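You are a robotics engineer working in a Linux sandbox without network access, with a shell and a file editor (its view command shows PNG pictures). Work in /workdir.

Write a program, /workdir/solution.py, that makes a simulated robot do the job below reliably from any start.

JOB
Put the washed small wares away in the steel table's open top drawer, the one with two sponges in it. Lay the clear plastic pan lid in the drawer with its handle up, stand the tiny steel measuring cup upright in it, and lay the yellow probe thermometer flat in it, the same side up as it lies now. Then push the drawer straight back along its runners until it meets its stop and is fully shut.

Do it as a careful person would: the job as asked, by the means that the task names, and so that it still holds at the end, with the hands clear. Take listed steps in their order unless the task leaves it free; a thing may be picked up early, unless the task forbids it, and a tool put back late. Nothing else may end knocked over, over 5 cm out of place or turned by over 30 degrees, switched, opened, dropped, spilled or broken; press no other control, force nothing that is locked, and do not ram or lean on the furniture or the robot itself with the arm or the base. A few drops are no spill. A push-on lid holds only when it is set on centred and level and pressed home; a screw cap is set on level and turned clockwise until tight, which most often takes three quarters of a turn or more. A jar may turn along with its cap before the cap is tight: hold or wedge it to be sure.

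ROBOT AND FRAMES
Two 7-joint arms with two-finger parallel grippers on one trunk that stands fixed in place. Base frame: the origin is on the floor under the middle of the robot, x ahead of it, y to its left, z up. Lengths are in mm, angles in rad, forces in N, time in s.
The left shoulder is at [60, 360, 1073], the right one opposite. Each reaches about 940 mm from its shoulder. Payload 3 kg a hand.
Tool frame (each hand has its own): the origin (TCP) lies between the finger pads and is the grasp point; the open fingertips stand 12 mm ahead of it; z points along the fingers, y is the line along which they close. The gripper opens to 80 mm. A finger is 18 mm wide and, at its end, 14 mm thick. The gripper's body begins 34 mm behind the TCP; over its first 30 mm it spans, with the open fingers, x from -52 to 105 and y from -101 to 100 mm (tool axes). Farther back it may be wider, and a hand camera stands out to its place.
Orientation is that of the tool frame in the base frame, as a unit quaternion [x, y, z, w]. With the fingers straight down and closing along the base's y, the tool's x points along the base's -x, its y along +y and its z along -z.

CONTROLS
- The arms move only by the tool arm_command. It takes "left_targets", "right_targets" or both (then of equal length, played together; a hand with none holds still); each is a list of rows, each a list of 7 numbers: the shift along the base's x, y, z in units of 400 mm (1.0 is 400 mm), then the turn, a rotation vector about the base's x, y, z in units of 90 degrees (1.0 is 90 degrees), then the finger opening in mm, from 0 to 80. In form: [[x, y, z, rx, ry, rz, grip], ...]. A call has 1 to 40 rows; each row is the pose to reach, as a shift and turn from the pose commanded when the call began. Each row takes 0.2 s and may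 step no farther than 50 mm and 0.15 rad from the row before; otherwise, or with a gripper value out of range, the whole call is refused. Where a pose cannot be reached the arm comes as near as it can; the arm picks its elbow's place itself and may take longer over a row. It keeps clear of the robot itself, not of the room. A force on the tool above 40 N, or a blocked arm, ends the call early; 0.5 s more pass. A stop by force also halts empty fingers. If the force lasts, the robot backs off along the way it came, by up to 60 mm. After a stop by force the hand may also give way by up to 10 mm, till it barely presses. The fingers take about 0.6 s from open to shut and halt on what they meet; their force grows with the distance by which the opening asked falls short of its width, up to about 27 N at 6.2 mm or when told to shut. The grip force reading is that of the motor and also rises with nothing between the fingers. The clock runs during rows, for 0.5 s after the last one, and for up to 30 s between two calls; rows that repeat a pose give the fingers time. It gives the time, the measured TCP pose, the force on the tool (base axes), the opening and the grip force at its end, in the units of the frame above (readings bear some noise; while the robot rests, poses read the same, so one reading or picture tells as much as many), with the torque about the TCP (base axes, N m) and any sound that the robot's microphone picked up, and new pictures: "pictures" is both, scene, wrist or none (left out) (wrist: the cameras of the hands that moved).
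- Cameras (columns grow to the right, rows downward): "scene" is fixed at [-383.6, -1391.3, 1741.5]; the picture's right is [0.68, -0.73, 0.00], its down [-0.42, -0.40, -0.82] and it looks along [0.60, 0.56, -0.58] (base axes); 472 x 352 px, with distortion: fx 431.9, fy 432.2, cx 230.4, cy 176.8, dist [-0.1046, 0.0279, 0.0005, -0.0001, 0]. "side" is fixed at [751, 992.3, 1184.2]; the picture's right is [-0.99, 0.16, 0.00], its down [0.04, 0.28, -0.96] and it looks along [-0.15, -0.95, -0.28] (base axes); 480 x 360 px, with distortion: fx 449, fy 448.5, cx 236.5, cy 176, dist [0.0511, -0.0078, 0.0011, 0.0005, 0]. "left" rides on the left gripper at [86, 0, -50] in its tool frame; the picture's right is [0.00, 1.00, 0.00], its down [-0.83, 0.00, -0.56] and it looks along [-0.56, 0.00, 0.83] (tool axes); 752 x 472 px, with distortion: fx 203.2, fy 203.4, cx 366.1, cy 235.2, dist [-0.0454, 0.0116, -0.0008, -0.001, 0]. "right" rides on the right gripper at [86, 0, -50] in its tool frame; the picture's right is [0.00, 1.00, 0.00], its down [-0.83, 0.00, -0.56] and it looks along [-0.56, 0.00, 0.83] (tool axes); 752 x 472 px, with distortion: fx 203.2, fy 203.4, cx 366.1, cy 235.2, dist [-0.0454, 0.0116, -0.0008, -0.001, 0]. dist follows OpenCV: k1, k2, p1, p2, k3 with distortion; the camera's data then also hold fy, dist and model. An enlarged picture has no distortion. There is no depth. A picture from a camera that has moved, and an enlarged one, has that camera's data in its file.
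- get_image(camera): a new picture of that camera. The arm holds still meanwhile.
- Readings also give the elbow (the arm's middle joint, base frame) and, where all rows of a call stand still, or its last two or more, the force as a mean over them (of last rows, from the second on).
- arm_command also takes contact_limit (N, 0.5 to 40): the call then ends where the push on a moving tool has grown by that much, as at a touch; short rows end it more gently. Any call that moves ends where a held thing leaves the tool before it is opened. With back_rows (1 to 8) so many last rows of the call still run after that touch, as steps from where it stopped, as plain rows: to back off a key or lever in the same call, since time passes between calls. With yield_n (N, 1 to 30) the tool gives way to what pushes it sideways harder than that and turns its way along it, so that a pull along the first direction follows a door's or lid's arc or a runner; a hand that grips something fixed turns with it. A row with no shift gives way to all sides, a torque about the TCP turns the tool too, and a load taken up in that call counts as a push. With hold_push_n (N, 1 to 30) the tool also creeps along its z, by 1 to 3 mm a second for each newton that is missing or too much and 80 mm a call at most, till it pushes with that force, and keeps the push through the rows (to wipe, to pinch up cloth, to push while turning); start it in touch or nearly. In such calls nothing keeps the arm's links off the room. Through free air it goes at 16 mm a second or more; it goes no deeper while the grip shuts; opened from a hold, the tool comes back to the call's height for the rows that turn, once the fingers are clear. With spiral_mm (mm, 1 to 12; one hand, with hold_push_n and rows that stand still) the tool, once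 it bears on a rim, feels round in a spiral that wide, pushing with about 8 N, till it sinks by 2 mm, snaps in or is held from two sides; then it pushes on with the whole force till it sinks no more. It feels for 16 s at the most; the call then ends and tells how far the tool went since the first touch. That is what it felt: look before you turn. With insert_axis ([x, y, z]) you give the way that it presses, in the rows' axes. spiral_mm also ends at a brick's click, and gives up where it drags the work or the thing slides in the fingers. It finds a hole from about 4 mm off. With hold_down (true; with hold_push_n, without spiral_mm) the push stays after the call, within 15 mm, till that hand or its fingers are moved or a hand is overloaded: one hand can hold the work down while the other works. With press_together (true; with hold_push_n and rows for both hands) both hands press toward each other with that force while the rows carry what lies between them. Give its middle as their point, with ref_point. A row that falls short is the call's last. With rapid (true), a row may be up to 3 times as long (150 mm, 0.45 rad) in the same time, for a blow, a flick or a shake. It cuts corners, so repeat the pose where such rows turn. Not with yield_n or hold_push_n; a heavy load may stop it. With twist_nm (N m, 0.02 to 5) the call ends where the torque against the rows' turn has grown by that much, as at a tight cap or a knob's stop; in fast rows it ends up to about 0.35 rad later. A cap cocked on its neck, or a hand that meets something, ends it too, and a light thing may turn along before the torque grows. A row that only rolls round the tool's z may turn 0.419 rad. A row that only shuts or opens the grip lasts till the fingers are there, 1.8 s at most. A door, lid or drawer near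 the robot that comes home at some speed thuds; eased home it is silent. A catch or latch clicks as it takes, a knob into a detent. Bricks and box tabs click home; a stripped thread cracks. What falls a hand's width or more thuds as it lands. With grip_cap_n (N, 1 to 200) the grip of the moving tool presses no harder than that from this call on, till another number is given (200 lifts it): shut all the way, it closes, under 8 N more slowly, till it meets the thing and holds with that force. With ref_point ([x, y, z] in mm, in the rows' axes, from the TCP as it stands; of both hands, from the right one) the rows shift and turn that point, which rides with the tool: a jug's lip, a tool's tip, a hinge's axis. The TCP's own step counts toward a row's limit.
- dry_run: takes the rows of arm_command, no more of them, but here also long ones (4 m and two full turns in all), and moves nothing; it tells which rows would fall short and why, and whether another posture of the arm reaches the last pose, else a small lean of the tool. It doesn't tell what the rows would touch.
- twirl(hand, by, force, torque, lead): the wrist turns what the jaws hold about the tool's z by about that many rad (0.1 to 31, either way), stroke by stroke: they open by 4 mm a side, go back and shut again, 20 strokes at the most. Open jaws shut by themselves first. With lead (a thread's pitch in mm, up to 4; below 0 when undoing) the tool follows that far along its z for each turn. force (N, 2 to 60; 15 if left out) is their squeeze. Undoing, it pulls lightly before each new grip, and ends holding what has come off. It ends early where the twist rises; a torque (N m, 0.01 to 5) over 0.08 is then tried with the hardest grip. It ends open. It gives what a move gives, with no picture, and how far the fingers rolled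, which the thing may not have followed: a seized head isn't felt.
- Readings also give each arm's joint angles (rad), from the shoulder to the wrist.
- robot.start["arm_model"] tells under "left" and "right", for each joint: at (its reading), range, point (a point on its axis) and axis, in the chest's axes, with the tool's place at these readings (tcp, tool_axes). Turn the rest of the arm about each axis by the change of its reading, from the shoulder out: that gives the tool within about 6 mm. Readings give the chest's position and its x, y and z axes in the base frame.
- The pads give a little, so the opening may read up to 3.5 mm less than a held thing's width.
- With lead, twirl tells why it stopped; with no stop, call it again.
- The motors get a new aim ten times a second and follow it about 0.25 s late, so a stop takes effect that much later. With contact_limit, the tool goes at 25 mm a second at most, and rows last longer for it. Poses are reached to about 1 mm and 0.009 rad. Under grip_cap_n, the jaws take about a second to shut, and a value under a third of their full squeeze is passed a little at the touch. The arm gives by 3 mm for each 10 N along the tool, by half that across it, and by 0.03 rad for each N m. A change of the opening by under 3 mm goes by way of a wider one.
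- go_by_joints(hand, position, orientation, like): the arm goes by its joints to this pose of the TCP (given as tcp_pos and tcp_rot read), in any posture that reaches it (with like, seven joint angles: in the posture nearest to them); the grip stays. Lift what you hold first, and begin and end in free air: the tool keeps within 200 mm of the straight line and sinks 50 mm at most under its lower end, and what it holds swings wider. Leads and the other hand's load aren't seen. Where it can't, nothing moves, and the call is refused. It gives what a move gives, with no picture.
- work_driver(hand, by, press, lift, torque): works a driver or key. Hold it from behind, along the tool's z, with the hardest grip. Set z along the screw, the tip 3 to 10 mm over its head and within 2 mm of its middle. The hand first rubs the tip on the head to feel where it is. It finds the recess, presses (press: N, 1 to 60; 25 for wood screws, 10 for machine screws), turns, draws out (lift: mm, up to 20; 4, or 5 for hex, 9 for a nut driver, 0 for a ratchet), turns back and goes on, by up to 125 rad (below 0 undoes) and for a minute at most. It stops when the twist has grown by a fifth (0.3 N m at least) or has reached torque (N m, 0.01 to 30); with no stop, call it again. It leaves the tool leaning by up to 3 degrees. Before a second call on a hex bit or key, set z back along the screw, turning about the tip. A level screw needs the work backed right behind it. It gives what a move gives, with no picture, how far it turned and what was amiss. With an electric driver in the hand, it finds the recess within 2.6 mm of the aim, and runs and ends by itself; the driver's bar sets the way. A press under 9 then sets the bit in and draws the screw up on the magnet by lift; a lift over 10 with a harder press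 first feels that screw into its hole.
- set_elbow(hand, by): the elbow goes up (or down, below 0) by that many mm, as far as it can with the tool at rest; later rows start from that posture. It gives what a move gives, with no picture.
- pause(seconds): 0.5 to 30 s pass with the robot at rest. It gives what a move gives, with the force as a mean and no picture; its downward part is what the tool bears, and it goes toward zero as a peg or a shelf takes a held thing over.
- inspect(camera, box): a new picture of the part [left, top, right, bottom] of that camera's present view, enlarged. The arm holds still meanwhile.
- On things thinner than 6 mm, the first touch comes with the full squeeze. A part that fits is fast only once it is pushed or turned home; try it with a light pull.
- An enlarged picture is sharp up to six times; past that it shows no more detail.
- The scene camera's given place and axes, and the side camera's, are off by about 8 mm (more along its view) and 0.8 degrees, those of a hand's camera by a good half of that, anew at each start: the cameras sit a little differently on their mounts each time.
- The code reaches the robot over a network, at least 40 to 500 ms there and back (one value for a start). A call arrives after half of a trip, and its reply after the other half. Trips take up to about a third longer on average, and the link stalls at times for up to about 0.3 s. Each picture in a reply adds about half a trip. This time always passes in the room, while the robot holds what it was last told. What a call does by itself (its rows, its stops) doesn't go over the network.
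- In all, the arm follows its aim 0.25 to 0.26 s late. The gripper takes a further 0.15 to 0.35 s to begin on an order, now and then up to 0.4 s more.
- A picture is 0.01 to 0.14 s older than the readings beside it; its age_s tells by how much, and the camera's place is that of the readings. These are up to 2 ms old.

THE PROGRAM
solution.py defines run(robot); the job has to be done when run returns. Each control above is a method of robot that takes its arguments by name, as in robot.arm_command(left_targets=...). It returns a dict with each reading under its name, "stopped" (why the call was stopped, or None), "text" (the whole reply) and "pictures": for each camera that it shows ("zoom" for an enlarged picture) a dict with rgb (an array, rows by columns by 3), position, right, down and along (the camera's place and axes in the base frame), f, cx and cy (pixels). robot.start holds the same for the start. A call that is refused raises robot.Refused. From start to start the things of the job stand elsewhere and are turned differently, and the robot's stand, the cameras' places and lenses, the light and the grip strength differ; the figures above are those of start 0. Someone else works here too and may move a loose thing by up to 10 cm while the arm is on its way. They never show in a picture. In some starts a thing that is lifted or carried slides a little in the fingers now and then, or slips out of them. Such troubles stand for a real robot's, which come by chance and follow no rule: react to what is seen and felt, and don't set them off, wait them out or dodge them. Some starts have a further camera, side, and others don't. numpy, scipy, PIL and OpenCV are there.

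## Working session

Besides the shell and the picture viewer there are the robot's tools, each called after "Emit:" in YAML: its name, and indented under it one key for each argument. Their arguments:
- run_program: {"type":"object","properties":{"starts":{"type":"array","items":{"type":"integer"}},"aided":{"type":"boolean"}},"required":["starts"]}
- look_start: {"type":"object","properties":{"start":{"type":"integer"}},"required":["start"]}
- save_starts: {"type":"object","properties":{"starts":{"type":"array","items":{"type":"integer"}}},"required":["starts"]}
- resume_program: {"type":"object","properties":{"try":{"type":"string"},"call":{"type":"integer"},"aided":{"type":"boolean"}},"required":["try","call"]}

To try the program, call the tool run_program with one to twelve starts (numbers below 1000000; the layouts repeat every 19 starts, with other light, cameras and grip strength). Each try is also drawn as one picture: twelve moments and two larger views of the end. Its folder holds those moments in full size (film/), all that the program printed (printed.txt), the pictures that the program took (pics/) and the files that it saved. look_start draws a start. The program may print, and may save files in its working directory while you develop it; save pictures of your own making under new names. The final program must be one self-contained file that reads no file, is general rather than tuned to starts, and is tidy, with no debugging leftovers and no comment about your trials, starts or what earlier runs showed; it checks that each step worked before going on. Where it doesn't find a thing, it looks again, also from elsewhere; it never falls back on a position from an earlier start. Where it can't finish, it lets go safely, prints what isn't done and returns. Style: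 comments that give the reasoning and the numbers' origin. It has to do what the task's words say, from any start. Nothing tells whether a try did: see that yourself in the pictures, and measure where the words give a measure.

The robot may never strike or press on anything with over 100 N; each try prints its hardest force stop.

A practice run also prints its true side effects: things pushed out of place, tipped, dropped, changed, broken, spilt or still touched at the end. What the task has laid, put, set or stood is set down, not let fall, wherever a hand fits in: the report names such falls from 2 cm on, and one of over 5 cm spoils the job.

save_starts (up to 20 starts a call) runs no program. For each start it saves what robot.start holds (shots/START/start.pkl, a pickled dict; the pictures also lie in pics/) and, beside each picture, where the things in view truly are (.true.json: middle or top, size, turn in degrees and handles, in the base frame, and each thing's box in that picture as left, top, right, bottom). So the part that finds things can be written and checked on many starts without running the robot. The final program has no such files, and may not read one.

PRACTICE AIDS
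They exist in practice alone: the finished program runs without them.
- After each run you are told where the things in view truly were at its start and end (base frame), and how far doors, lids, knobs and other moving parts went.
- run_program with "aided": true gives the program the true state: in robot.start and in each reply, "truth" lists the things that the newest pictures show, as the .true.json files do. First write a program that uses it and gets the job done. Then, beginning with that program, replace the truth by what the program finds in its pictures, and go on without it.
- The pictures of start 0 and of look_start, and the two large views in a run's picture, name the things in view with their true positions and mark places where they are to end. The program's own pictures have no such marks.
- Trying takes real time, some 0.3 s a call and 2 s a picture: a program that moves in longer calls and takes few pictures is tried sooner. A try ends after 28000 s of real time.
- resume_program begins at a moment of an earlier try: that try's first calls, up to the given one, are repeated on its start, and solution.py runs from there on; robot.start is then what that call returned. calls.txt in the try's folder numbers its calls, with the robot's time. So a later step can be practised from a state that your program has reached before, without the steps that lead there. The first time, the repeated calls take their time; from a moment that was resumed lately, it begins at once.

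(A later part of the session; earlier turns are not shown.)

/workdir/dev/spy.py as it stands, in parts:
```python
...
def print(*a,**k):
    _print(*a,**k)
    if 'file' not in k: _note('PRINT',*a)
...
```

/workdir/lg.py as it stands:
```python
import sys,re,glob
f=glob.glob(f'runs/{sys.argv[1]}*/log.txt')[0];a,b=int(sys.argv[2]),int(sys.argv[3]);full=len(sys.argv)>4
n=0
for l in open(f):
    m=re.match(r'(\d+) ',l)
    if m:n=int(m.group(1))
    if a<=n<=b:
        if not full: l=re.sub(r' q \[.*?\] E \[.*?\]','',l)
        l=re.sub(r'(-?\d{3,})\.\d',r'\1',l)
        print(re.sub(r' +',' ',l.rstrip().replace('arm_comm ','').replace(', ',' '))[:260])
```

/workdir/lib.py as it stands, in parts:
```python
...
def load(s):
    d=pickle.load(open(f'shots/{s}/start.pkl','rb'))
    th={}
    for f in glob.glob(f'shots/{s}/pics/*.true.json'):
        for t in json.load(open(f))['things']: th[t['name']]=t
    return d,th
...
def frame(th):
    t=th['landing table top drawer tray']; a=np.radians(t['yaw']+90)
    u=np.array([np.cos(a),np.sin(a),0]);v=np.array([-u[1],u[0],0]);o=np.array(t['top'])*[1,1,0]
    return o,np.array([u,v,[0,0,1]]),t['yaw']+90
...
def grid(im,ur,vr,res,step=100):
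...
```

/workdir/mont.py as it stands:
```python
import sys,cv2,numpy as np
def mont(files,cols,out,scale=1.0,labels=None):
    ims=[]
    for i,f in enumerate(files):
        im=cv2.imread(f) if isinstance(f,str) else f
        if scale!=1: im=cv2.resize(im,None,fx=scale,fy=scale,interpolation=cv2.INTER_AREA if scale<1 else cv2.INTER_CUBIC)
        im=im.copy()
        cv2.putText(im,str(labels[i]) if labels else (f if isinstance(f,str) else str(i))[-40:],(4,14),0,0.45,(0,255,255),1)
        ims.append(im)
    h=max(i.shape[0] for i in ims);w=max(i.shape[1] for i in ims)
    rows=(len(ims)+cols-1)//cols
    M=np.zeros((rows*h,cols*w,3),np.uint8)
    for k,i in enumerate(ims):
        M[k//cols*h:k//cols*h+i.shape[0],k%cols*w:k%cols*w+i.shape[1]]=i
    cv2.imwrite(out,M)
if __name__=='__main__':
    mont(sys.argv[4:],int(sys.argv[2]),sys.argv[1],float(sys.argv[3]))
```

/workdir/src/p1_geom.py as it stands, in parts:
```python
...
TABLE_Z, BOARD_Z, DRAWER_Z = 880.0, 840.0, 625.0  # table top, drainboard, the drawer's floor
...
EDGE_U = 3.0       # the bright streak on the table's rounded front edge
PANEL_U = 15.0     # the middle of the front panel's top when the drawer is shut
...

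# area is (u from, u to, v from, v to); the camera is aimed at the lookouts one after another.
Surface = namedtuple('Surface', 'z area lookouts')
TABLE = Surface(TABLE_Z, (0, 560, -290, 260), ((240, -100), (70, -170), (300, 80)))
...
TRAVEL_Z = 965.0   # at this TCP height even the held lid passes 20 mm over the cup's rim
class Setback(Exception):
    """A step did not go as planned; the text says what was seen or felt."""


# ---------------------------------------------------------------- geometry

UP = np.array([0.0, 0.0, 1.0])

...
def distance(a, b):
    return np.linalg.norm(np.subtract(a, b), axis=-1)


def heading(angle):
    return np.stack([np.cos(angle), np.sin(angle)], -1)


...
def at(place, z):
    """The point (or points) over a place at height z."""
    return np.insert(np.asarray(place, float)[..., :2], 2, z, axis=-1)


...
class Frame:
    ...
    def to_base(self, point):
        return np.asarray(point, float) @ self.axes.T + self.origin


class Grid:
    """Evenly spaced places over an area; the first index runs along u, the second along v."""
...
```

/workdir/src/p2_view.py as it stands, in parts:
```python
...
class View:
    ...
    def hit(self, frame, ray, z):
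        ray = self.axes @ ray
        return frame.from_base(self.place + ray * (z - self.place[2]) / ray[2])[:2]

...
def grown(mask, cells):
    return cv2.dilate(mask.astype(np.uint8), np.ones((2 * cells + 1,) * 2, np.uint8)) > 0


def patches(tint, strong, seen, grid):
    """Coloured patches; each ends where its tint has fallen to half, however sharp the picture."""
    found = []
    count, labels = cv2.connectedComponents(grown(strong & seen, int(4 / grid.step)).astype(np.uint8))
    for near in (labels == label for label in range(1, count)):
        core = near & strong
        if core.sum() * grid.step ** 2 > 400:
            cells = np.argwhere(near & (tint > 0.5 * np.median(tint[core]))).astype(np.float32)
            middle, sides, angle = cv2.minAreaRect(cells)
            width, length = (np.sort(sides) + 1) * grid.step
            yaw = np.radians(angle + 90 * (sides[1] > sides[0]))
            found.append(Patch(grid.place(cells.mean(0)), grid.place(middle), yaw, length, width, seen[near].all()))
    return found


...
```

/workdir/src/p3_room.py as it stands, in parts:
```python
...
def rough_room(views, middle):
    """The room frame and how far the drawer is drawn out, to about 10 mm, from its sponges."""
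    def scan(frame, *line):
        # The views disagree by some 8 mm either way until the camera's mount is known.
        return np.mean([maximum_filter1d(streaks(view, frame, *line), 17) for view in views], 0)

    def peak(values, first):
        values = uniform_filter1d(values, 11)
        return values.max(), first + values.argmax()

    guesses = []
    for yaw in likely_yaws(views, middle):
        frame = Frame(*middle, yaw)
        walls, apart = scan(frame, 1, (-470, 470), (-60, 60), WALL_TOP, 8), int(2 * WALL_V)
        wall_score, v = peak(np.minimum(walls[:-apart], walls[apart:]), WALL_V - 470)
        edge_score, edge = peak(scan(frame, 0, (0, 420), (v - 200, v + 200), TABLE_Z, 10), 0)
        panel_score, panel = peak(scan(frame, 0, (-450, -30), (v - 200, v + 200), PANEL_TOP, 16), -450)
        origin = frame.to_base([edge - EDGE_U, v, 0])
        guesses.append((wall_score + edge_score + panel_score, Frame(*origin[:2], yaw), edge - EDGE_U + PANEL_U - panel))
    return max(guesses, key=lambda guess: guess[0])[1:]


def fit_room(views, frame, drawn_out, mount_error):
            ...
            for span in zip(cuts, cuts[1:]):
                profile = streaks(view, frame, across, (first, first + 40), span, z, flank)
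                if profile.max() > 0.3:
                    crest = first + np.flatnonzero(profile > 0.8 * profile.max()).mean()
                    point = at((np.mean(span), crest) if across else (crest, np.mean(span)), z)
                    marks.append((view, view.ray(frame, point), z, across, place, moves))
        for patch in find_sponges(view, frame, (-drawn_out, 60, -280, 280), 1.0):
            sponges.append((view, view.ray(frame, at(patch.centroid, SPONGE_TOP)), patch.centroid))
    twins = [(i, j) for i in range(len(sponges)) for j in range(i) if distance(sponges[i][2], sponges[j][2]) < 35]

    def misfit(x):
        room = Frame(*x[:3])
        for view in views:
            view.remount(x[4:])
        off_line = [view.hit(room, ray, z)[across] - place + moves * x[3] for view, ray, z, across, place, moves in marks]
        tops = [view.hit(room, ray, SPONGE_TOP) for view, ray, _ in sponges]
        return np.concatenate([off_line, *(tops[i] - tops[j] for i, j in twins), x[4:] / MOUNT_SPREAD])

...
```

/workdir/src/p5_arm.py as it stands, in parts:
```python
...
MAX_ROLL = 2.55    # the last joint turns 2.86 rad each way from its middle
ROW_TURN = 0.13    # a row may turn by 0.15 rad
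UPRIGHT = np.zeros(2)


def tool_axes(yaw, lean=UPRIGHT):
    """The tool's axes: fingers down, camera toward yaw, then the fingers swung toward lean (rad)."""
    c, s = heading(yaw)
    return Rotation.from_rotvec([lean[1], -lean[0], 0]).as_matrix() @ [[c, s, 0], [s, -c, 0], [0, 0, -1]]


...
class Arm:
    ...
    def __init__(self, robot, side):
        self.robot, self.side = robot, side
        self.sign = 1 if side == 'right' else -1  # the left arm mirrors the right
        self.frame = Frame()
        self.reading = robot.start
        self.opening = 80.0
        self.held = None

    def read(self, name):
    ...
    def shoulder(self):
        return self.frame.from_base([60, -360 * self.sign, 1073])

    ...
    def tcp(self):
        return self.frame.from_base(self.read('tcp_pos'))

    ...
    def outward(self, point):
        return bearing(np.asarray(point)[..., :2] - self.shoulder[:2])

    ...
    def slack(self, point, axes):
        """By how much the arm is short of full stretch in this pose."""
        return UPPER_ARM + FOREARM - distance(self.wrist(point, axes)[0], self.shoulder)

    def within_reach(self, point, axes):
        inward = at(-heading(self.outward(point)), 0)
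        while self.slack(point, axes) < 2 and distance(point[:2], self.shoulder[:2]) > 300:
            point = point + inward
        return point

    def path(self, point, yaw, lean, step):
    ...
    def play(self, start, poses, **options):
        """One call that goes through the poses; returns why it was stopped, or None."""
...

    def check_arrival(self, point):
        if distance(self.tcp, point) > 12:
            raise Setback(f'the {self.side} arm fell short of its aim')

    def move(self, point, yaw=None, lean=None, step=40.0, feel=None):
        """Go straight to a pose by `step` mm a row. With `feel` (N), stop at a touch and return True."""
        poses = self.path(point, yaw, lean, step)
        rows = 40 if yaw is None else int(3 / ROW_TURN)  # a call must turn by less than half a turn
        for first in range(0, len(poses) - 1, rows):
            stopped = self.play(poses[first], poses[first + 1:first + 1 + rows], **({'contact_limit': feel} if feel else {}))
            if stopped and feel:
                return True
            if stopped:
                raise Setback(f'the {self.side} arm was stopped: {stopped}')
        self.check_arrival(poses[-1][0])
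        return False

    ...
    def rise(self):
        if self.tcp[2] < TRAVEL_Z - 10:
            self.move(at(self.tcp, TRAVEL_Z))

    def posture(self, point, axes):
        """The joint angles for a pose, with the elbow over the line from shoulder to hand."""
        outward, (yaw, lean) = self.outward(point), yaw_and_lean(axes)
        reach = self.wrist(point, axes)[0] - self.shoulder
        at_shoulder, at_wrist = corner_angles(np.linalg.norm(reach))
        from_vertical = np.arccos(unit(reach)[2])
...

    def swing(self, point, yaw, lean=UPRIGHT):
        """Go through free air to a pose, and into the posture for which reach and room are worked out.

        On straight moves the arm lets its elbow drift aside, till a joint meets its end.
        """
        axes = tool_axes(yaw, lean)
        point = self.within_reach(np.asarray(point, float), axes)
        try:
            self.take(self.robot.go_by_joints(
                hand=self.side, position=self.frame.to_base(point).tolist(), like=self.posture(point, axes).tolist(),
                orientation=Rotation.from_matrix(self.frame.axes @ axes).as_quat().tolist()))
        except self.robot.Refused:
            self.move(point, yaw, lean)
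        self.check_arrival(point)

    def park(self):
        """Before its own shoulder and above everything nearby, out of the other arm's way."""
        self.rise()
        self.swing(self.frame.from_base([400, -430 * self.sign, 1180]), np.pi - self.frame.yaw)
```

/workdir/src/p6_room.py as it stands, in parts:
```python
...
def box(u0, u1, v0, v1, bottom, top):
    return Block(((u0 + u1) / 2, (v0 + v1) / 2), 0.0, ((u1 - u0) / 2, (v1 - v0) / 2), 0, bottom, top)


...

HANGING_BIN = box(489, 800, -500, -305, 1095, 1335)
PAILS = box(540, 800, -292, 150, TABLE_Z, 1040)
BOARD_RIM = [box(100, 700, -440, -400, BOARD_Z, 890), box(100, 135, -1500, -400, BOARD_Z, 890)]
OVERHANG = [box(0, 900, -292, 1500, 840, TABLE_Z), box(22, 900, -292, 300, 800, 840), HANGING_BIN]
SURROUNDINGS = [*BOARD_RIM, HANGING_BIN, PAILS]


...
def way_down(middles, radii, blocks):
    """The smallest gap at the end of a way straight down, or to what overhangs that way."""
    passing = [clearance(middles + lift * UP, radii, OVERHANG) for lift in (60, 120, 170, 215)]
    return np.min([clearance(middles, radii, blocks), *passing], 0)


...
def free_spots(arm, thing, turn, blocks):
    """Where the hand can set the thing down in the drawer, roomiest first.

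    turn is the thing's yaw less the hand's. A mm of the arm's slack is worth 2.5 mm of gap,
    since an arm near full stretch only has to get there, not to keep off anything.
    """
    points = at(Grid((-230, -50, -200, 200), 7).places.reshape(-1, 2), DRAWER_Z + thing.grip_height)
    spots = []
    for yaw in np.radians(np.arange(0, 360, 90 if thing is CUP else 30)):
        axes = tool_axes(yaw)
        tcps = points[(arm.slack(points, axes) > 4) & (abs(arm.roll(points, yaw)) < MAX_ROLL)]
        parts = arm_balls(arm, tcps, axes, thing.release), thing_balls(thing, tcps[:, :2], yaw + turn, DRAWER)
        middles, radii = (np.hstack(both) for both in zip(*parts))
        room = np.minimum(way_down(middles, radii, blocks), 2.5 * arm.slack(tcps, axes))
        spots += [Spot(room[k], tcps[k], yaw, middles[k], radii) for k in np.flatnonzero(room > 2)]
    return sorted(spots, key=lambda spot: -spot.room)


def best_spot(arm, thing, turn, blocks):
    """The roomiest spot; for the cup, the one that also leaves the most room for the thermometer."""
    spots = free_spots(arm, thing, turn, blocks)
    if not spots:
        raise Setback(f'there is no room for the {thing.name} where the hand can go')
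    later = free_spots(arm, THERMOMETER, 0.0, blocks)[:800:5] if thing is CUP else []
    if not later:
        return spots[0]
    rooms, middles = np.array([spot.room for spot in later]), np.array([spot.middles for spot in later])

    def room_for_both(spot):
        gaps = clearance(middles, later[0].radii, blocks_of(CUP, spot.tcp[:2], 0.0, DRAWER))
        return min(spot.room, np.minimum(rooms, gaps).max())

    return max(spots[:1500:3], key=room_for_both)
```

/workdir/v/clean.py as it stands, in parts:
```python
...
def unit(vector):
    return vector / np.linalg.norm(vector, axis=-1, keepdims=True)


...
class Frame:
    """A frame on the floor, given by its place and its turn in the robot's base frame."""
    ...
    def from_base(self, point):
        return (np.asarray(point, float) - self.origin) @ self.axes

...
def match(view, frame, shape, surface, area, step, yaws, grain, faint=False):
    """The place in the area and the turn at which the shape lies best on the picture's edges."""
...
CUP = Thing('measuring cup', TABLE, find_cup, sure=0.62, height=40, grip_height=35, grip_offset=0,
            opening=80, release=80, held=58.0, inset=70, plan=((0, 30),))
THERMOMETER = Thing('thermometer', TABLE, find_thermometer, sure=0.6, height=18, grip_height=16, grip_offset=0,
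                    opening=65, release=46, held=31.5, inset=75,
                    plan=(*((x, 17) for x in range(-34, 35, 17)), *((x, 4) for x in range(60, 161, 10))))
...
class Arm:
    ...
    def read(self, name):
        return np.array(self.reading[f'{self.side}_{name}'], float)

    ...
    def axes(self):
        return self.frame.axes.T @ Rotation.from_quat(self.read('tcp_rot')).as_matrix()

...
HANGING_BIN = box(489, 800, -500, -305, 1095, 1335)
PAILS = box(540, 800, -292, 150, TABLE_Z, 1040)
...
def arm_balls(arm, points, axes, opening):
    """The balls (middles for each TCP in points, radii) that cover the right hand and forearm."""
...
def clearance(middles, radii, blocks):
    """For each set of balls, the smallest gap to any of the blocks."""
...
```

View /workdir/runs/016_start100/film.png

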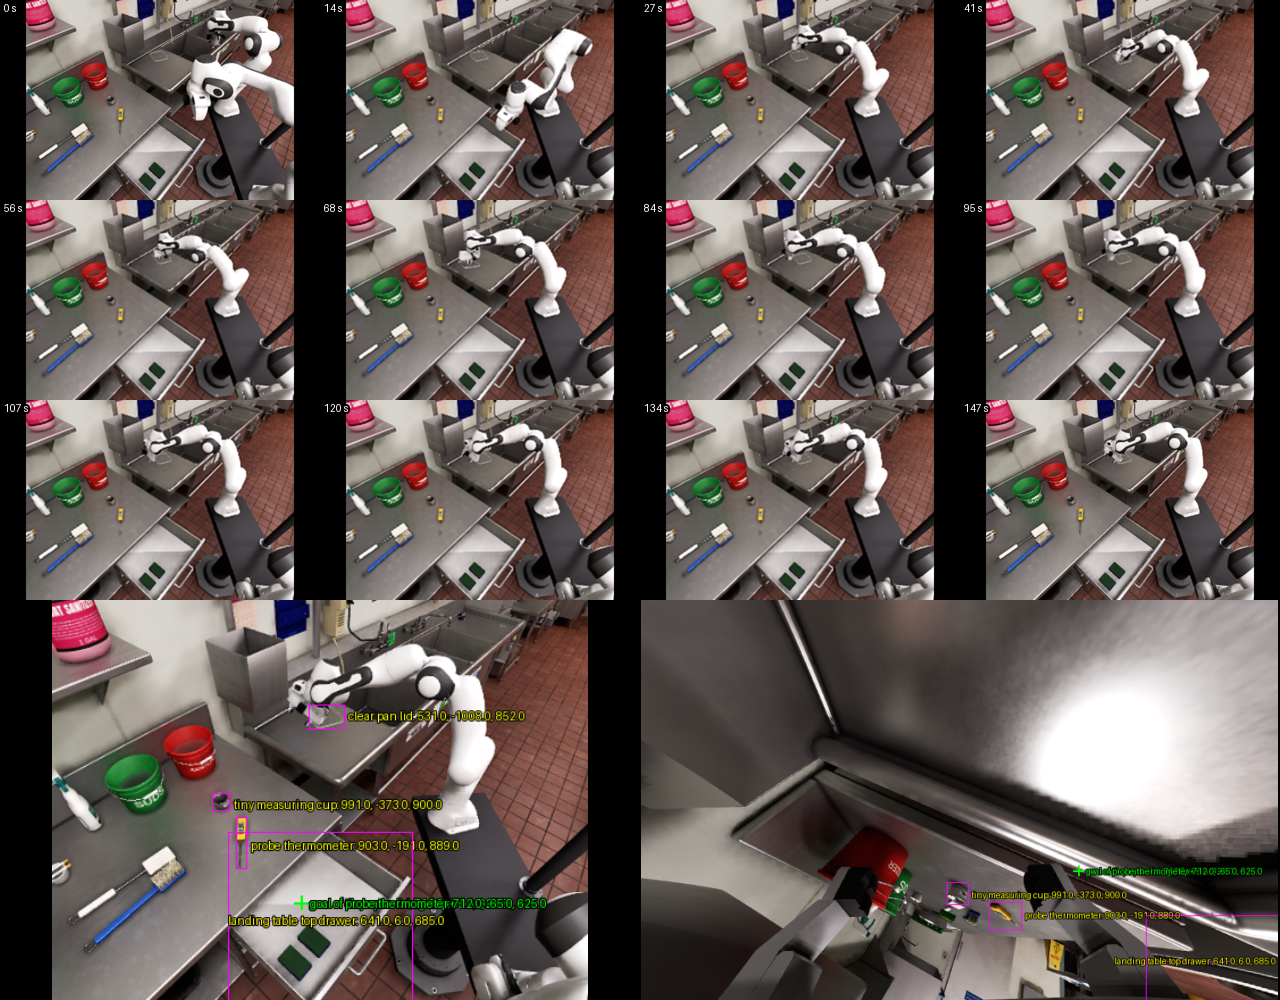

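```bash
cd /workdir && python3 lg.py 016_start100 28 56 f | cut -c1-520
```

```text
28 56.2 r close_on [527 -999 860] F [-0.1 -0.4 -0.7] w 50.0 0.1 q [-0.91 1.1 -0.05 0.88 0.05 1.17 0.25] E [252 -615 1142]
29 57.9 r fingers<grip<close_on [527 -999 861] F [-0.1 0.1 -0.9] w 9.5 44.8 q [-0.91 1.1 -0.05 0.88 0.05 1.17 0.25] E [251 -613 1143]
30 59.4 r lay_in [529 -999 906] F [-0.4 0.4 -0.8] w 9.3 45.0 q [-0.91 1.05 -0.06 0.84 0.05 1.25 0.25] E [251 -612 1159]
31 60.5 r rise<lay_in [529 -1001 964] F [0.4 0.5 -1.2] w 9.2 45.2 q [-0.92 1.04 -0.06 0.72 0.05 1.39 0.25] E [248 -611 1162]
32 62.2 go_by_jo r swing<lay_in [655 -832 950] F [-3.6 -4.4 -4.7] w 9.2 45.0 q [-0.68 0.84 -0.01 1.1 0.08 1.24 0.41] E [286 -540 1224] stopped (right hand): the force on the tool passed its limit at 59 N (the readings are from after the stop); the commanded po
 # PRINT Setback: the right arm fell short of its aim.
33 63.1 r rise<lay_in [658 -828 970] F [-2.2 1.0 -1.3] w 9.2 44.9 q [-0.68 0.83 -0.01 1.07 0.08 1.28 0.41] E [284 -542 1225]
34 64.2 go_by_jo r swing<lay_in [662 -818 970] F [0.3 -0.1 -1.4] w 9.2 45.5 q [-0.67 0.81 -0.0 1.09 0.09 1.27 0.43] E [286 -534 1230] stopped (right hand): the force on the tool passed its limit at 40 N (the readings are from after the stop); the commanded pos
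 # PRINT Setback: the right arm fell short of its aim.
35 65.4 go_by_jo r swing<lay_in [671 -793 969] F [0.3 -0.4 -0.7] w 9.2 44.7 q [-0.65 0.8 0.01 1.13 0.1 1.27 0.45] E [285 -530 1236] stopped (right hand): the force on the tool passed its limit at 42 N (the readings are from after the stop); the commanded pose 
 # PRINT Setback: the right arm fell short of its aim.
36 66.7 go_by_jo r swing<lay_in [674 -777 966] F [3.8 -3.5 -5.3] w 9.2 44.9 q [-0.67 0.79 0.04 1.15 0.17 1.29 0.45] E [282 -534 1240] stopped (right hand): the force on the tool passed its limit at 40 N (the readings are from after the stop); the commanded pos
 # PRINT Setback: the right arm fell short of its aim.
37 67.8 go_by_jo r swing<lay_in [675 -771 965] F [-1.2 -0.2 -0.9] w 9.2 45.0 q [-0.67 0.77 0.05 1.18 0.19 1.26 0.44] E [282 -531 1242] stopped (right hand): the force on the tool passed its limit at 40 N (the readings are from after the stop); the commanded po
 # PRINT Setback: the right arm fell short of its aim.
38 69.0 go_by_jo r swing<lay_in [676 -757 963] F [-1.9 -1.2 -2.1] w 9.2 44.7 q [-0.68 0.74 0.06 1.25 0.23 1.23 0.45] E [276 -529 1247] stopped (right hand): the force on the tool passed its limit at 40 N (the readings are from after the stop); the commanded po
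 # PRINT Setback: the right arm fell short of its aim.
39 70.0 go_by_jo r swing<lay_in [678 -749 962] F [-7.6 0.3 -2.9] w 9.2 44.9 q [-0.68 0.73 0.07 1.27 0.25 1.22 0.45] E [274 -524 1253] stopped (right hand): the force on the tool passed its limit at 40 N (the readings are from after the stop); the commanded pos
 # PRINT Setback: the right arm fell short of its aim.
40 72.4 r give_back [525 -1001 965] F [0.5 0.0 1.3] w 9.2 44.8 q [-0.89 1.01 -0.11 0.77 0.09 1.36 0.24] E [248 -608 1168]
41 78.5 r give_back [529 -1000 867] F [-0.5 0.8 0.8] w 9.2 45.5 q [-0.88 1.09 -0.11 0.87 0.1 1.17 0.24] E [255 -612 1147] stopped in row 27 (right hand): TOUCH
42 80.4 r fingers<give_back [528 -1000 866] F [0.4 -0.4 0.2] w 50.1 0.0 q [-0.88 1.1 -0.11 0.87 0.1 1.18 0.24] E [256 -611 1144]
43 81.7 r rise<give_back [529 -1000 964] F [0.3 0.4 -1.4] w 50.1 0.1 q [-0.89 1.04 -0.12 0.73 0.1 1.38 0.24] E [249 -608 1165]
44 84.5 go_by_jo r swing<look_over<search [700 -824 1001] F [-0.6 -1.3 -0.3] w 50.1 0.1 q [-0.57 0.69 -0.08 1.32 0.06 0.84 -0.91] E [281 -509 1263] stopped (right hand): the force on the tool passed its limit at 40 N (the readings are from after the stop); the
 # PRINT Setback: the right arm fell short of its aim.
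45 85.8 r fingers<back_off [700 -825 1001] F [0.0 0.1 0.4] w 50.1 0.1 q [-0.57 0.7 -0.08 1.31 0.05 0.85 -0.9] E [281 -509 1263]
46 87.7 r fingers<back_off [700 -825 1001] F [-0.5 0.7 0.3] w 80.1 0.1 q [-0.57 0.7 -0.08 1.31 0.05 0.85 -0.9] E [281 -509 1263]
47 89.0 go_by_jo r swing<look_over<search [700 -819 1003] F [0.0 -0.3 0.8] w 80.1 0.0 q [-0.59 0.67 -0.04 1.35 0.07 0.82 -1.0] E [272 -507 1270] stopped (right hand): the force on the tool passed its limit at 40 N (the readings are from after the stop); the co
 # PRINT Setback: the right arm fell short of its aim.
48 90.3 r fingers<back_off [700 -820 1001] F [-1.0 -0.4 0.5] w 80.1 0.0 q [-0.59 0.68 -0.05 1.34 0.06 0.83 -0.99] E [276 -510 1264]
49 91.5 r fingers<back_off [700 -820 1001] F [0.4 -0.2 -0.6] w 80.1 0.1 q [-0.59 0.68 -0.05 1.34 0.06 0.83 -0.99] E [276 -510 1264]
50 92.9 go_by_jo r swing<look_over<search [702 -813 1002] F [-0.2 -0.3 -0.6] w 80.1 0.0 q [-0.61 0.66 -0.01 1.38 0.09 0.8 -1.09] E [270 -508 1271] stopped (right hand): the force on the tool passed its limit at 40 N (the readings are from after the stop); the 
 # PRINT Setback: the right arm fell short of its aim.
51 94.2 r fingers<back_off [701 -814 1002] F [-0.7 0.1 -0.3] w 80.1 0.0 q [-0.61 0.66 -0.02 1.38 0.08 0.8 -1.08] E [272 -509 1273]
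52 95.5 r fingers<back_off [701 -814 1002] F [-1.8 0.2 -0.4] w 80.1 0.0 q [-0.61 0.66 -0.02 1.38 0.08 0.8 -1.08] E [272 -509 1273]
53 96.9 go_by_jo r swing<look_over<search [704 -803 1005] F [-2.6 -1.0 0.0] w 80.1 0.1 q [-0.64 0.63 0.03 1.43 0.12 0.75 -1.22] E [264 -511 1279] stopped (right hand): the force on the tool passed its limit at 40 N (the readings are from after the stop); the c
 # PRINT Setback: the right arm fell short of its aim.
54 98.1 r fingers<back_off [704 -803 1005] F [-2.1 -0.7 1.0] w 80.1 0.1 q [-0.64 0.63 0.03 1.43 0.11 0.75 -1.22] E [264 -511 1279]
55 99.4 r fingers<back_off [704 -803 1005] F [-2.6 -1.4 2.1] w 80.1 0.0 q [-0.64 0.63 0.03 1.43 0.11 0.74 -1.22] E [264 -511 1279]
56 100 go_by_jo r swing<look_over<search [705 -796 1007] F [0.1 -1.5 0.4] w 80.1 0.1 q [-0.65 0.61 0.06 1.47 0.12 0.71 -1.29] E [258 -507 1286] stopped (right hand): the force on the tool passed its limit at 40 N (the readings are from after the stop); the com
 # PRINT Setback: the right arm fell short of its aim.
```

```bash
cd /workdir && cat elb.py | head -40; cat tv.py; cat lg.py; python3 - <<'E'
import pickle
s=pickle.load(open('shots/0/start.pkl','rb'))
m=s['arm_model']['right']
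print(m if len(str(m))<2500 else str(m)[:2500])
E
```

```text
import re,sys,glob,numpy as np
for run in sys.argv[1:]:
    o=[]
    for l in open(glob.glob(f'runs/{run}*/log.txt')[0]):
        m=re.match(r'(\d+) \S+ (\S+) r (\S*) (\[.*?\]).* E (\[.*?\])',l)
        if not m: continue
        p=np.array(eval(m.group(4)))[:2]-[60,-360];e=np.array(eval(m.group(5)))-[60,-360,1073]
        side=(p[0]*e[1]-p[1]*e[0])/np.linalg.norm(p)
        o.append(f"{m.group(1)}{'*' if 'go_by' in m.group(2) else m.group(3)[:1]}:{side:.0f}")
    print(run,*o)
import json,glob,sys,numpy as np,cv2
for f in sorted(glob.glob('src/p[1-6]_*.py')): exec(open(f).read())
import lib
from mont import mont
def true_frame(T):
    t=T['landing table top drawer tray'];a=np.radians(t['yaw']+90)
    return Frame(*(np.array(t['top'][:2])+(30+330-T.get('landing table top drawer',{}).get('now',330))*heading(a)*1),a)
def runviews(run):
    out=[]
    for f in sorted(glob.glob(f'runs/{run}*/view_*.png')):
        m=json.load(open(f[:-3]+'json'));m['rgb']=cv2.imread(f)[...,::-1].copy();m['cam']=f[:-4].split('_')[-1];m['n']=int(f.split('view_')[1][:3]);out.append(m)
    return out
def V(m,mount=np.zeros(6)): return View(m,m['width'],mount)
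NAMES=dict(lid='clear pan lid',cup='tiny measuring cup',th='probe thermometer')
def where(T,F,k):
    t=T[NAMES[k]];p=F.from_base(t['centre']);yaw=np.radians(t['yaw'])-F.yaw
    if k=='th': p[:2]-=55*heading(yaw)
    return p,wrap(yaw)
def pic(rgb,seen=None):
    im=np.clip(rgb,0,255).astype(np.uint8)[...,::-1].copy()
    if seen is not None: im[~seen]=(im[~seen]*0.3+[60,0,60]).astype(np.uint8)
    return im[::-1,::-1].copy()
import pickle,os
def calibrated(run):
    ms=runviews(run);f=f'v/cal_{run}.pkl'
    if not os.path.exists(f):
        sv=[m for m in ms if m['cam']=='right' and m['n']>1][:4] if 'survey' in ms[5]['label'] else [m for m in ms if m['cam']=='right' and 'find_room' in m['label']]
        vs=[V(m) for m in sv]
        G,op=rough_room(vs,sponge_pair(vs));e=np.zeros(6);print('rough',true_frame(ms[0]['truth']).from_base(G.origin).round(1),op)
        for it in range(2): G,op,e,ok=fit_room(vs,G,op,e)
        pickle.dump((G.origin,G.yaw,op,e),open(f,'wb'))
    o,y,op,e=pickle.load(open(f,'rb'))
    return ms,Frame(o[0],o[1],y),e
import re
def logged(run):
    d=glob.glob(f'runs/{run}*')[0];l=[x for x in open(d+'/log.txt') if '# fit' in x][-1]
    n=[float(x) for x in re.findall(r'-?\d+\.?\d*',l)]
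    return runviews(run),Frame(n[0],n[1],np.radians(n[3])),np.r_[n[5:8],np.radians(n[8:11])]
import sys,re,glob
f=glob.glob(f'runs/{sys.argv[1]}*/log.txt')[0];a,b=int(sys.argv[2]),int(sys.argv[3]);full=len(sys.argv)>4
n=0
for l in open(f):
    m=re.match(r'(\d+) ',l)
    if m:n=int(m.group(1))
    if a<=n<=b:
        if not full: l=re.sub(r' q \[.*?\] E \[.*?\]','',l)
        l=re.sub(r'(-?\d{3,})\.\d',r'\1',l)
        print(re.sub(r' +',' ',l.rstrip().replace('arm_comm ','').replace(', ',' '))[:260])
{'at': [-0.41539, -0.75468, -0.0562, 2.4562, -0.03875, 1.43955, -0.45152], 'range': [[-2.86234, 2.86234], [-1.72788, 1.72788], [-2.86234, 2.86234], [0.10472, 3.03687], [-2.86234, 2.86234], [-0.57596, 3.12414], [-3.64774, 2.07694]], 'point': [[60.0, -360.0, 0.0], [60.0, -360.0, 0.0], [-138.1, -272.6, 230.2], [-85.0, -301.1, 286.6], [265.9, -474.7, 318.0], [265.9, -474.7, 318.0], [345.0, -513.1, 211.0]], 'axis': [[0.0, 0.0, 1.0], [0.4036, 0.9149, 0.0], [-0.6268, 0.2765, 0.7285], [0.4404, 0.897, 0.0384], [0.8921, -0.4324, -0.131], [0.4361, 0.8999, 0.0], [-0.0001, 0.0001, -1.0]], 'slides': [False, False, False, False, False, False, False], 'tcp': [345.0, -513.1, 111.0], 'tool_axes': [[-1.0, -0.0003, 0.0001], [-0.0003, 1.0, 0.0001], [-0.0001, 0.0001, -1.0]]}
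```

```bash
cd /workdir && cat > swings.py <<'E'
"""Replay the logged swings of the right arm through the arm model."""
import sys,re,glob,pickle,numpy as np
from tv import *
M=pickle.load(open('shots/0/start.pkl','rb'))['arm_model']['right']
def fk(q):
    R=np.eye(3);t=np.zeros(3);pts=[]
    for a,p,ax,x in zip(M['at'],M['point'],M['axis'],q):
        pts.append(R@p+t+[0,0,1073])
        r=Rotation.from_rotvec(unit(np.array(ax))*(x-a)).as_matrix();p=np.array(p)
        t=t+R@(p-r@p);R=R@r
    return R@M['tcp']+t+[0,0,1073],R@np.array(M['tool_axes']).T,pts
class A(Arm):
    def __init__(s,F): s.frame=F;s.sign=1;s.side='right'
def swings(d):
    L=open(d+'/log.txt').read().split('\n')
    n=[float(x) for x in re.findall(r'-?\d+\.?\d*',[x for x in L if '# fit' in x][-1])];F=Frame(n[0],n[1],np.radians(n[3]));q0=None
    for l in L:
        m=re.match(r'(\d+) \S+ (\S+) r (\S+) (\[.*?\]) F .*? w (\S+) \S+ q (\[.*?\])',l)
        if not m: continue
        q=np.array(eval(m.group(6)))
        if 'go_by' in m.group(2) and q0 is not None: yield F,int(m.group(1)),m.group(3),float(m.group(5)),q0,q
        q0=q
if __name__=='__main__':
  rows=[]
  for d in sorted(sum((glob.glob(f'runs/{a}*') for a in sys.argv[1:]),[])):
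    for F,n,label,w,q0,q1 in swings(d):
        if 'start100' in d and n>32: break
        a=A(F);P=[];cb=cp=1e9
        for t in np.linspace(0,1,21):
            p,R,_=fk(q0+t*(q1-q0));p=F.from_base(p);R=F.axes.T@R;P.append(p)
            b=arm_balls(a,p[None],R,w)
            cb=min(cb,clearance(*b,[HANGING_BIN])[0]);cp=min(cp,clearance(*b,[PAILS])[0])
        P=np.array(P);k=P[:,2].argmin()
        rows.append((d[5:],n,label[6:30],w,cb,cp,P[k,2],P[k,:2].round(),P[0].round(),P[-1].round()))
  print(len(rows))
  for name,key in (('bin',4),('pails',5)):
    print(name)
    for r in sorted(rows,key=lambda r:r[key])[:14]: print('  ',*r[:4],round(r[key]),r[8],r[9])
  print('lowest, carrying')
  for r in sorted([r for r in rows if 'lay_in' in r[2]],key=lambda r:r[6])[:10]: print('  ',*r[:4],round(r[6]),*r[7:])
  print('lowest, empty')
  for r in sorted([r for r in rows if 'lay_in' not in r[2]],key=lambda r:r[6])[:8]: print('  ',*r[:4],round(r[6]),*r[7:])
E
python3 swings.py 013 014 015 016
```

```text
539
bin
   014_start62 32 lay_in 9.2 -11 [ 478. -801.  962.] [ 147. -231.  960.]
   016_start100 32 lay_in 9.2 3 [ 501. -795.  963.] [ 471. -581.  951.]
   014_start57 36 approach 80.2 20 [ 106. -206. 1059.] [ 381. -253. 1026.]
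   014_start57 43 lay_in 56.8 29 [ 386. -251.  959.] [-73.  10. 967.]
   014_start63 20 lay_in 9.6 36 [ 429. -756.  966.] [ 151. -228.  970.]
   016_start101 20 lay_in 9.5 37 [ 430. -759.  966.] [ 154. -234.  965.]
   014_start60 48 approach 80.0 40 [ 357. -215. 1005.] [ 375. -206. 1020.]
   014_start60 36 approach 79.5 41 [ 121. -221. 1059.] [ 388. -220. 1022.]
   014_start61 20 lay_in 9.2 50 [ 435. -765.  965.] [ 147. -227.  965.]
   014_start58 37 approach 80.1 51 [ 107. -207. 1057.] [ 360. -230. 1024.]
   014_start64 20 lay_in 9.4 61 [ 382. -744.  962.] [ 150. -231.  965.]
   016_start102 20 lay_in 9.6 62 [ 379. -742.  964.] [ 149. -230.  965.]
   014_start57 20 lay_in 9.3 64 [ 401. -753.  963.] [ 149. -229.  965.]
   014_start58 44 lay_in 56.6 64 [ 361. -225.  958.] [-76.   5. 969.]
pails
   014_start57 66 approach 80.0 49 [ 381. -132. 1023.] [ 390. -125. 1000.]
   014_start57 43 lay_in 56.8 53 [ 386. -251.  959.] [-73.  10. 967.]
   014_start60 55 lay_in 58.2 62 [ 375. -198.  956.] [-79.  -4. 964.]
   014_start60 48 approach 80.0 63 [ 357. -215. 1005.] [ 375. -206. 1020.]
   014_start57 54 approach 79.7 64 [ 106. -206. 1059.] [ 417. -111. 1027.]
   014_start57 36 approach 80.2 65 [ 106. -206. 1059.] [ 381. -253. 1026.]
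   014_start58 44 lay_in 56.6 79 [ 361. -225.  958.] [-76.   5. 969.]
   014_start58 37 approach 80.1 83 [ 107. -207. 1057.] [ 360. -230. 1024.]
   014_start60 36 approach 79.5 87 [ 121. -221. 1059.] [ 388. -220. 1022.]
   014_start57 74 lay_in 31.8 91 [ 395. -123.  965.] [-133.  -76.  962.]
   013_start51 60 approach 79.9 118 [ 119. -222. 1055.] [ 315. -108. 1005.]
   015_start70 89 approach 80.0 119 [ 119. -217. 1060.] [ 312. -108. 1006.]
   014_start62 32 lay_in 9.2 120 [ 478. -801.  962.] [ 147. -231.  960.]
   014_start59 43 lay_in 56.6 130 [ 307. -210.  958.] [-89. -20. 962.]
lowest, carrying
   013_start49 61 lay_in 57.0 949 [-175. -184.] [-175. -180.  966.] [-169. -181.  962.]
   016_start100 32 lay_in 9.2 951 [ 471. -581.] [ 501. -795.  963.] [ 471. -581.  951.]
   016_start105 56 lay_in 58.5 954 [203. -94.] [203. -94. 954.] [-86. -11. 963.]
   014_start66 45 lay_in 56.4 955 [ 167. -242.] [ 167. -242.  955.] [-80. -12. 963.]
   014_start60 55 lay_in 58.2 956 [ 375. -198.] [ 375. -198.  956.] [-79.  -4. 964.]
   015_start70 78 lay_in<_lay2 58.4 957 [  51. -112.] [  51. -112.  957.] [-83.   2. 962.]
   014_start59 43 lay_in 56.6 958 [ 307. -210.] [ 307. -210.  958.] [-89. -20. 962.]
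   014_start58 44 lay_in 56.6 958 [ 361. -225.] [ 361. -225.  958.] [-76.   5. 969.]
   014_start62 68 lay_in 58.4 958 [ 278. -126.] [ 278. -126.  958.] [-76.  -4. 964.]
   014_start65 55 lay_in 58.6 959 [ 198. -218.] [ 198. -218.  959.] [-170. -178.  963.]
lowest, empty
   015_start68 74 look_over<search 80.1 944 [-100. -161.] [-100. -190.  959.] [-123. -124.  963.]
   015_start68 62 approach 80.0 956 [  89. -223.] [  73. -273.  972.] [ 116. -222. 1026.]
   013_start49 50 approach 79.8 958 [  80. -219.] [  67. -272.  974.] [ 106. -218. 1029.]
   013_start49 107 park<shut_drawer<attempt 80.1 958 [-113. -121.] [-113. -121.  958.] [  55. -682. 1180.]
   013_start48 70 look_over<search 80.2 958 [-151.  -20.] [-151.  -20.  958.] [ 120. -221. 1059.]
   015_start69 90 look_over<search 80.1 959 [ -94. -112.] [ -65. -106.  962.] [-125. -122.  963.]
   014_start66 54 look_over<search 79.7 960 [-86. -12.] [-86. -12. 960.] [ 117. -219. 1057.]
   014_start66 76 park<shut_drawer<attempt 80.0 960 [-138. -103.] [-138. -103.  960.] [   6. -431. 1180.]
```

```bash
cd /workdir && python3 - <<'E'
import re
def edit(path, pairs):
    s=open(path).read()
    for a,b in pairs:
        assert s.count(a)==1,(path,a,s.count(a))
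        s=s.replace(a,b)
    open(path,'w').write(s)

edit('src/p1_geom.py',[
("""# area is (u from, u to, v from, v to); the camera is aimed at the lookouts one after another.
""","""# area is the free part (u from, u to, v from, v to). In a search the camera is aimed at the
# lookouts in turn: they overlap, so what glare hides in one picture shows in the next.
"""),
("""    \"\"\"A step did not go as planned; the text says what was seen or felt.\"\"\"
""","""    \"\"\"A step did not go as planned; the text says what was seen or felt.\"\"\"


class Blocked(Setback):
    \"\"\"A move through what should have been free air was stopped.\"\"\"
"""),
])

edit('src/p2_view.py',[
("""    count, labels = cv2.connectedComponents(grown(strong & seen, int(4 / grid.step)).astype(np.uint8))
""","""    # Growing by 4 mm joins the pieces that glare cuts a patch into; under 4 cm2 it is a speck.
    count, labels = cv2.connectedComponents(grown(strong & seen, int(4 / grid.step)).astype(np.uint8))
"""),
])

edit('src/p3_room.py',[
("""        origin = frame.to_base([edge - EDGE_U, v, 0])
        guesses.append((wall_score + edge_score + panel_score, Frame(*origin[:2], yaw), edge - EDGE_U + PANEL_U - panel))
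""","""        room = Frame(*frame.to_base([edge - EDGE_U, v, 0])[:2], yaw)
        guesses.append((wall_score + edge_score + panel_score, room, edge - EDGE_U + PANEL_U - panel))
"""),
("""        off_line = [view.hit(room, ray, z)[across] - place + moves * x[3] for view, ray, z, across, place, moves in marks]
""","""        off_line = [view.hit(room, ray, z)[across] - place + moves * x[3]
                    for view, ray, z, across, place, moves in marks]
"""),
("""    guesses = []
    for yaw in likely_yaws""","""    # The sponges lie somewhere in the drawer, which is 500 mm wide and draws out by 440 mm at most.
    guesses = []
    for yaw in likely_yaws"""),
("""    twins = [(i, j)""","""    # Two sightings nearer than about half a sponge's width are of the same sponge.
    twins = [(i, j)"""),
])

edit('src/p5_arm.py',[
("""ROW_TURN = 0.13    # a row may turn by 0.15 rad
UPRIGHT""","""ROW_TURN = 0.13    # a row may turn by 0.15 rad
HAND_ROOM = 150.0  # the hand stands out 110 mm from the TCP's axis; the rest is margin
UPRIGHT"""),
("""        self.frame = Frame()
        self.reading = robot.start
        self.opening = 80.0
        self.held = None
""","""        self.frame, self.free_radius = Frame(), np.inf
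        self.reading = robot.start
        self.opening = 80.0
        self.held = None

    def enter(self, frame):
        \"\"\"Take on the room frame, and work out how far out the hand can go round without meeting the bin.\"\"\"
        self.frame = frame
        self.free_radius = clearance(at([self.shoulder], HANGING_BIN.bottom), HAND_ROOM, [HANGING_BIN])
"""),
("""    def within_reach(self, point, axes):
        inward = at(-heading(self.outward(point)), 0)
        while self.slack(point, axes) < 2 and distance(point[:2], self.shoulder[:2]) > 300:
            point = point + inward
        return point
""","""    def radius(self, point):
        return distance(point[:2], self.shoulder[:2])

    def drawn_in(self, point, by):
        return point - at(max(by, 0) * heading(self.outward(point)), 0)

    def within_reach(self, point, axes):
        while self.slack(point, axes) < 2 and self.radius(point) > 300:
            point = self.drawn_in(point, 1)
        return point
"""),
("""    def check_arrival(self, point):
        if distance(self.tcp, point) > 12:
            raise Setback(f'the {self.side} arm fell short of its aim')
""","""    def check_arrival(self, point):
        if self.reading['stopped']:
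            raise Blocked(f"the {self.side} arm was stopped: {self.reading['stopped']}")
        if distance(self.tcp, point) > 12:  # near full stretch it may sag by some mm
            raise Setback(f'the {self.side} arm fell short of its aim')
"""),
("""        for first in range(0, len(poses) - 1, rows):
            stopped = self.play(poses[first], poses[first + 1:first + 1 + rows], **({'contact_limit': feel} if feel else {}))
            if stopped and feel:
                return True
            if stopped:
                raise Setback(f'the {self.side} arm was stopped: {stopped}')
        self.check_arrival(poses[-1][0])
""","""        options = {'contact_limit': feel} if feel else {}
        for first in range(0, len(poses) - 1, rows):
            if self.play(poses[first], poses[first + 1:first + 1 + rows], **options):
                if feel:
                    return True
                break
        self.check_arrival(poses[-1][0])
"""),
("""            self.move(at(self.tcp, TRAVEL_Z))
""","""            self.move(at(self.tcp, TRAVEL_Z))

    def draw_in(self):
        excess = self.radius(self.tcp) - self.free_radius
        if excess > 10:
            self.move(self.drawn_in(self.tcp, excess))
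"""),
("""    def swing(self, point, yaw, lean=UPRIGHT):
        \"\"\"Go through free air to a pose, and into the posture for which reach and room are worked out.

        On straight moves the arm lets its elbow drift aside, till a joint meets its end.
        \"\"\"
        axes = tool_axes(yaw, lean)
        point = self.within_reach(np.asarray(point, float), axes)
        try:
""","""    def swing(self, point, yaw, lean=UPRIGHT):
        \"\"\"Go through free air to a pose. The hand goes round the shoulder, so it passes the bin drawn in.\"\"\"
        point = np.asarray(point, float)
        if (self.tcp[1] < HANGING_BIN.place[1]) != (point[1] < HANGING_BIN.place[1]):
            self.draw_in()
            excess = self.radius(point) - self.free_radius
            if excess > 10:
                self.go_by_joints(self.drawn_in(point, excess), yaw, lean)
        self.go_by_joints(point, yaw, lean)

    def go_by_joints(self, point, yaw, lean):
        \"\"\"Go into the posture for which reach and room are worked out.

        On straight moves the arm lets its elbow drift aside, till a joint meets its end.
        \"\"\"
        axes = tool_axes(yaw, lean)
        point = self.within_reach(point, axes)
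        try:
"""),
])

edit('src/p6_room.py',[
("""HANGING_BIN = box(489, 800, -500, -305, 1095, 1335)
PAILS = box(540, 800, -292, 150, TABLE_Z, 1040)
BOARD_RIM = [box(100, 700, -440, -400, BOARD_Z, 890), box(100, 135, -1500, -400, BOARD_Z, 890)]
OVERHANG = [box(0, 900, -292, 1500, 840, TABLE_Z), box(22, 900, -292, 300, 800, 840), HANGING_BIN]
SURROUNDINGS = [*BOARD_RIM, HANGING_BIN, PAILS]
""","""# The furniture as measured, in the room frame.
HANGING_BIN = box(489, 800, -500, -305, 1095, 1335)  # on the wall, between table and drainboard
PAILS = box(540, 800, -292, 150, TABLE_Z, 1040)      # the strip at the table's back where they stand
BOARD_RIM = [box(100, 700, -440, -400, BOARD_Z, 890), box(100, 135, -1500, -400, BOARD_Z, 890)]
TABLE_TOP = [box(0, 900, -292, 1500, 840, TABLE_Z), box(22, 900, -292, 300, 800, 840)]  # and its frame
SURROUNDINGS = [*BOARD_RIM, HANGING_BIN, PAILS]
"""),
("""    passing = [clearance(middles + lift * UP, radii, OVERHANG) for lift in (60, 120, 170, 215)]
""","""    passing = [clearance(middles + lift * UP, radii, [*TABLE_TOP, HANGING_BIN]) for lift in (60, 120, 170, 215)]
"""),
("""    points = at(Grid((-230, -50""","""    # Between these limits the hand has a chance to fit between the panel, the walls and the table.
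    points = at(Grid((-230, -50"""),
("""    later = free_spots(arm, THERMOMETER, 0.0, blocks)[:800:5] if thing is CUP else []
""","""    # Neighbouring spots are much alike, so a sample of the roomier ones will do.
    later = free_spots(arm, THERMOMETER, 0.0, blocks)[:800:5] if thing is CUP else []
"""),
])
E
sed -n 1,200p src/p5_arm.py | sed -n 30,62p
```

```text
    return np.arccos(np.clip(cosines, -1, 1))


class Arm:
    """One arm, moved and read in the room frame."""

    def __init__(self, robot, side):
        self.robot, self.side = robot, side
        self.sign = 1 if side == 'right' else -1  # the left arm mirrors the right
        self.frame, self.free_radius = Frame(), np.inf
        self.reading = robot.start
        self.opening = 80.0
        self.held = None

    def enter(self, frame):
        """Take on the room frame, and work out how far out the hand can go round without meeting the bin."""
        self.frame = frame
        self.free_radius = clearance(at([self.shoulder], HANGING_BIN.bottom), HAND_ROOM, [HANGING_BIN])

    def read(self, name):
        return np.array(self.reading[f'{self.side}_{name}'], float)

    @property
    def shoulder(self):
        return self.frame.from_base([60, -360 * self.sign, 1073])

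    @property
    def tcp(self):
        return self.frame.from_base(self.read('tcp_pos'))

    @property
    def axes(self):
        return self.frame.axes.T @ Rotation.from_quat(self.read('tcp_rot')).as_matrix()
```

```bash
cd /workdir && grep -h -B1 "PRINT Setback" runs/01[1-5]*/log.txt | grep -v "^--" | grep -v DROP | sed -E 's/q \[.*\] E \[[^]]*\]//' | grep -A1 -i "stopped" | cut -c1-330 | head -20; cat runs/01[1-5]*/printed.txt | grep Setback | sort | uniq -c
```

```text
63 118.7 arm_comm r set_down<lay_in [618.7, -56.3, 684.0] F [-0.2, 0.0, 0.0] w 0.1 15.5  stopped in row 4 (right hand): the held thing left the tool; the commanded pose is now the measured one
   # PRINT Setback: the measuring cup is not between the fingers.
78 144.9 arm_comm r lay_in [671.8, -56.8, 963.4] F [-0.8, 0.2, -0.2] w 0.0 14.0  heard: thud stopped in row 11 (right hand): the held thing left the tool; the commanded pose is now the measured one
   # PRINT Setback: the measuring cup is not between the fingers.
     23 Setback: dropped for practice.
      3 Setback: the measuring cup is not between the fingers.
      3 Setback: the pan lid is not between the fingers.
      1 Setback: the thermometer is not between the fingers.
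```

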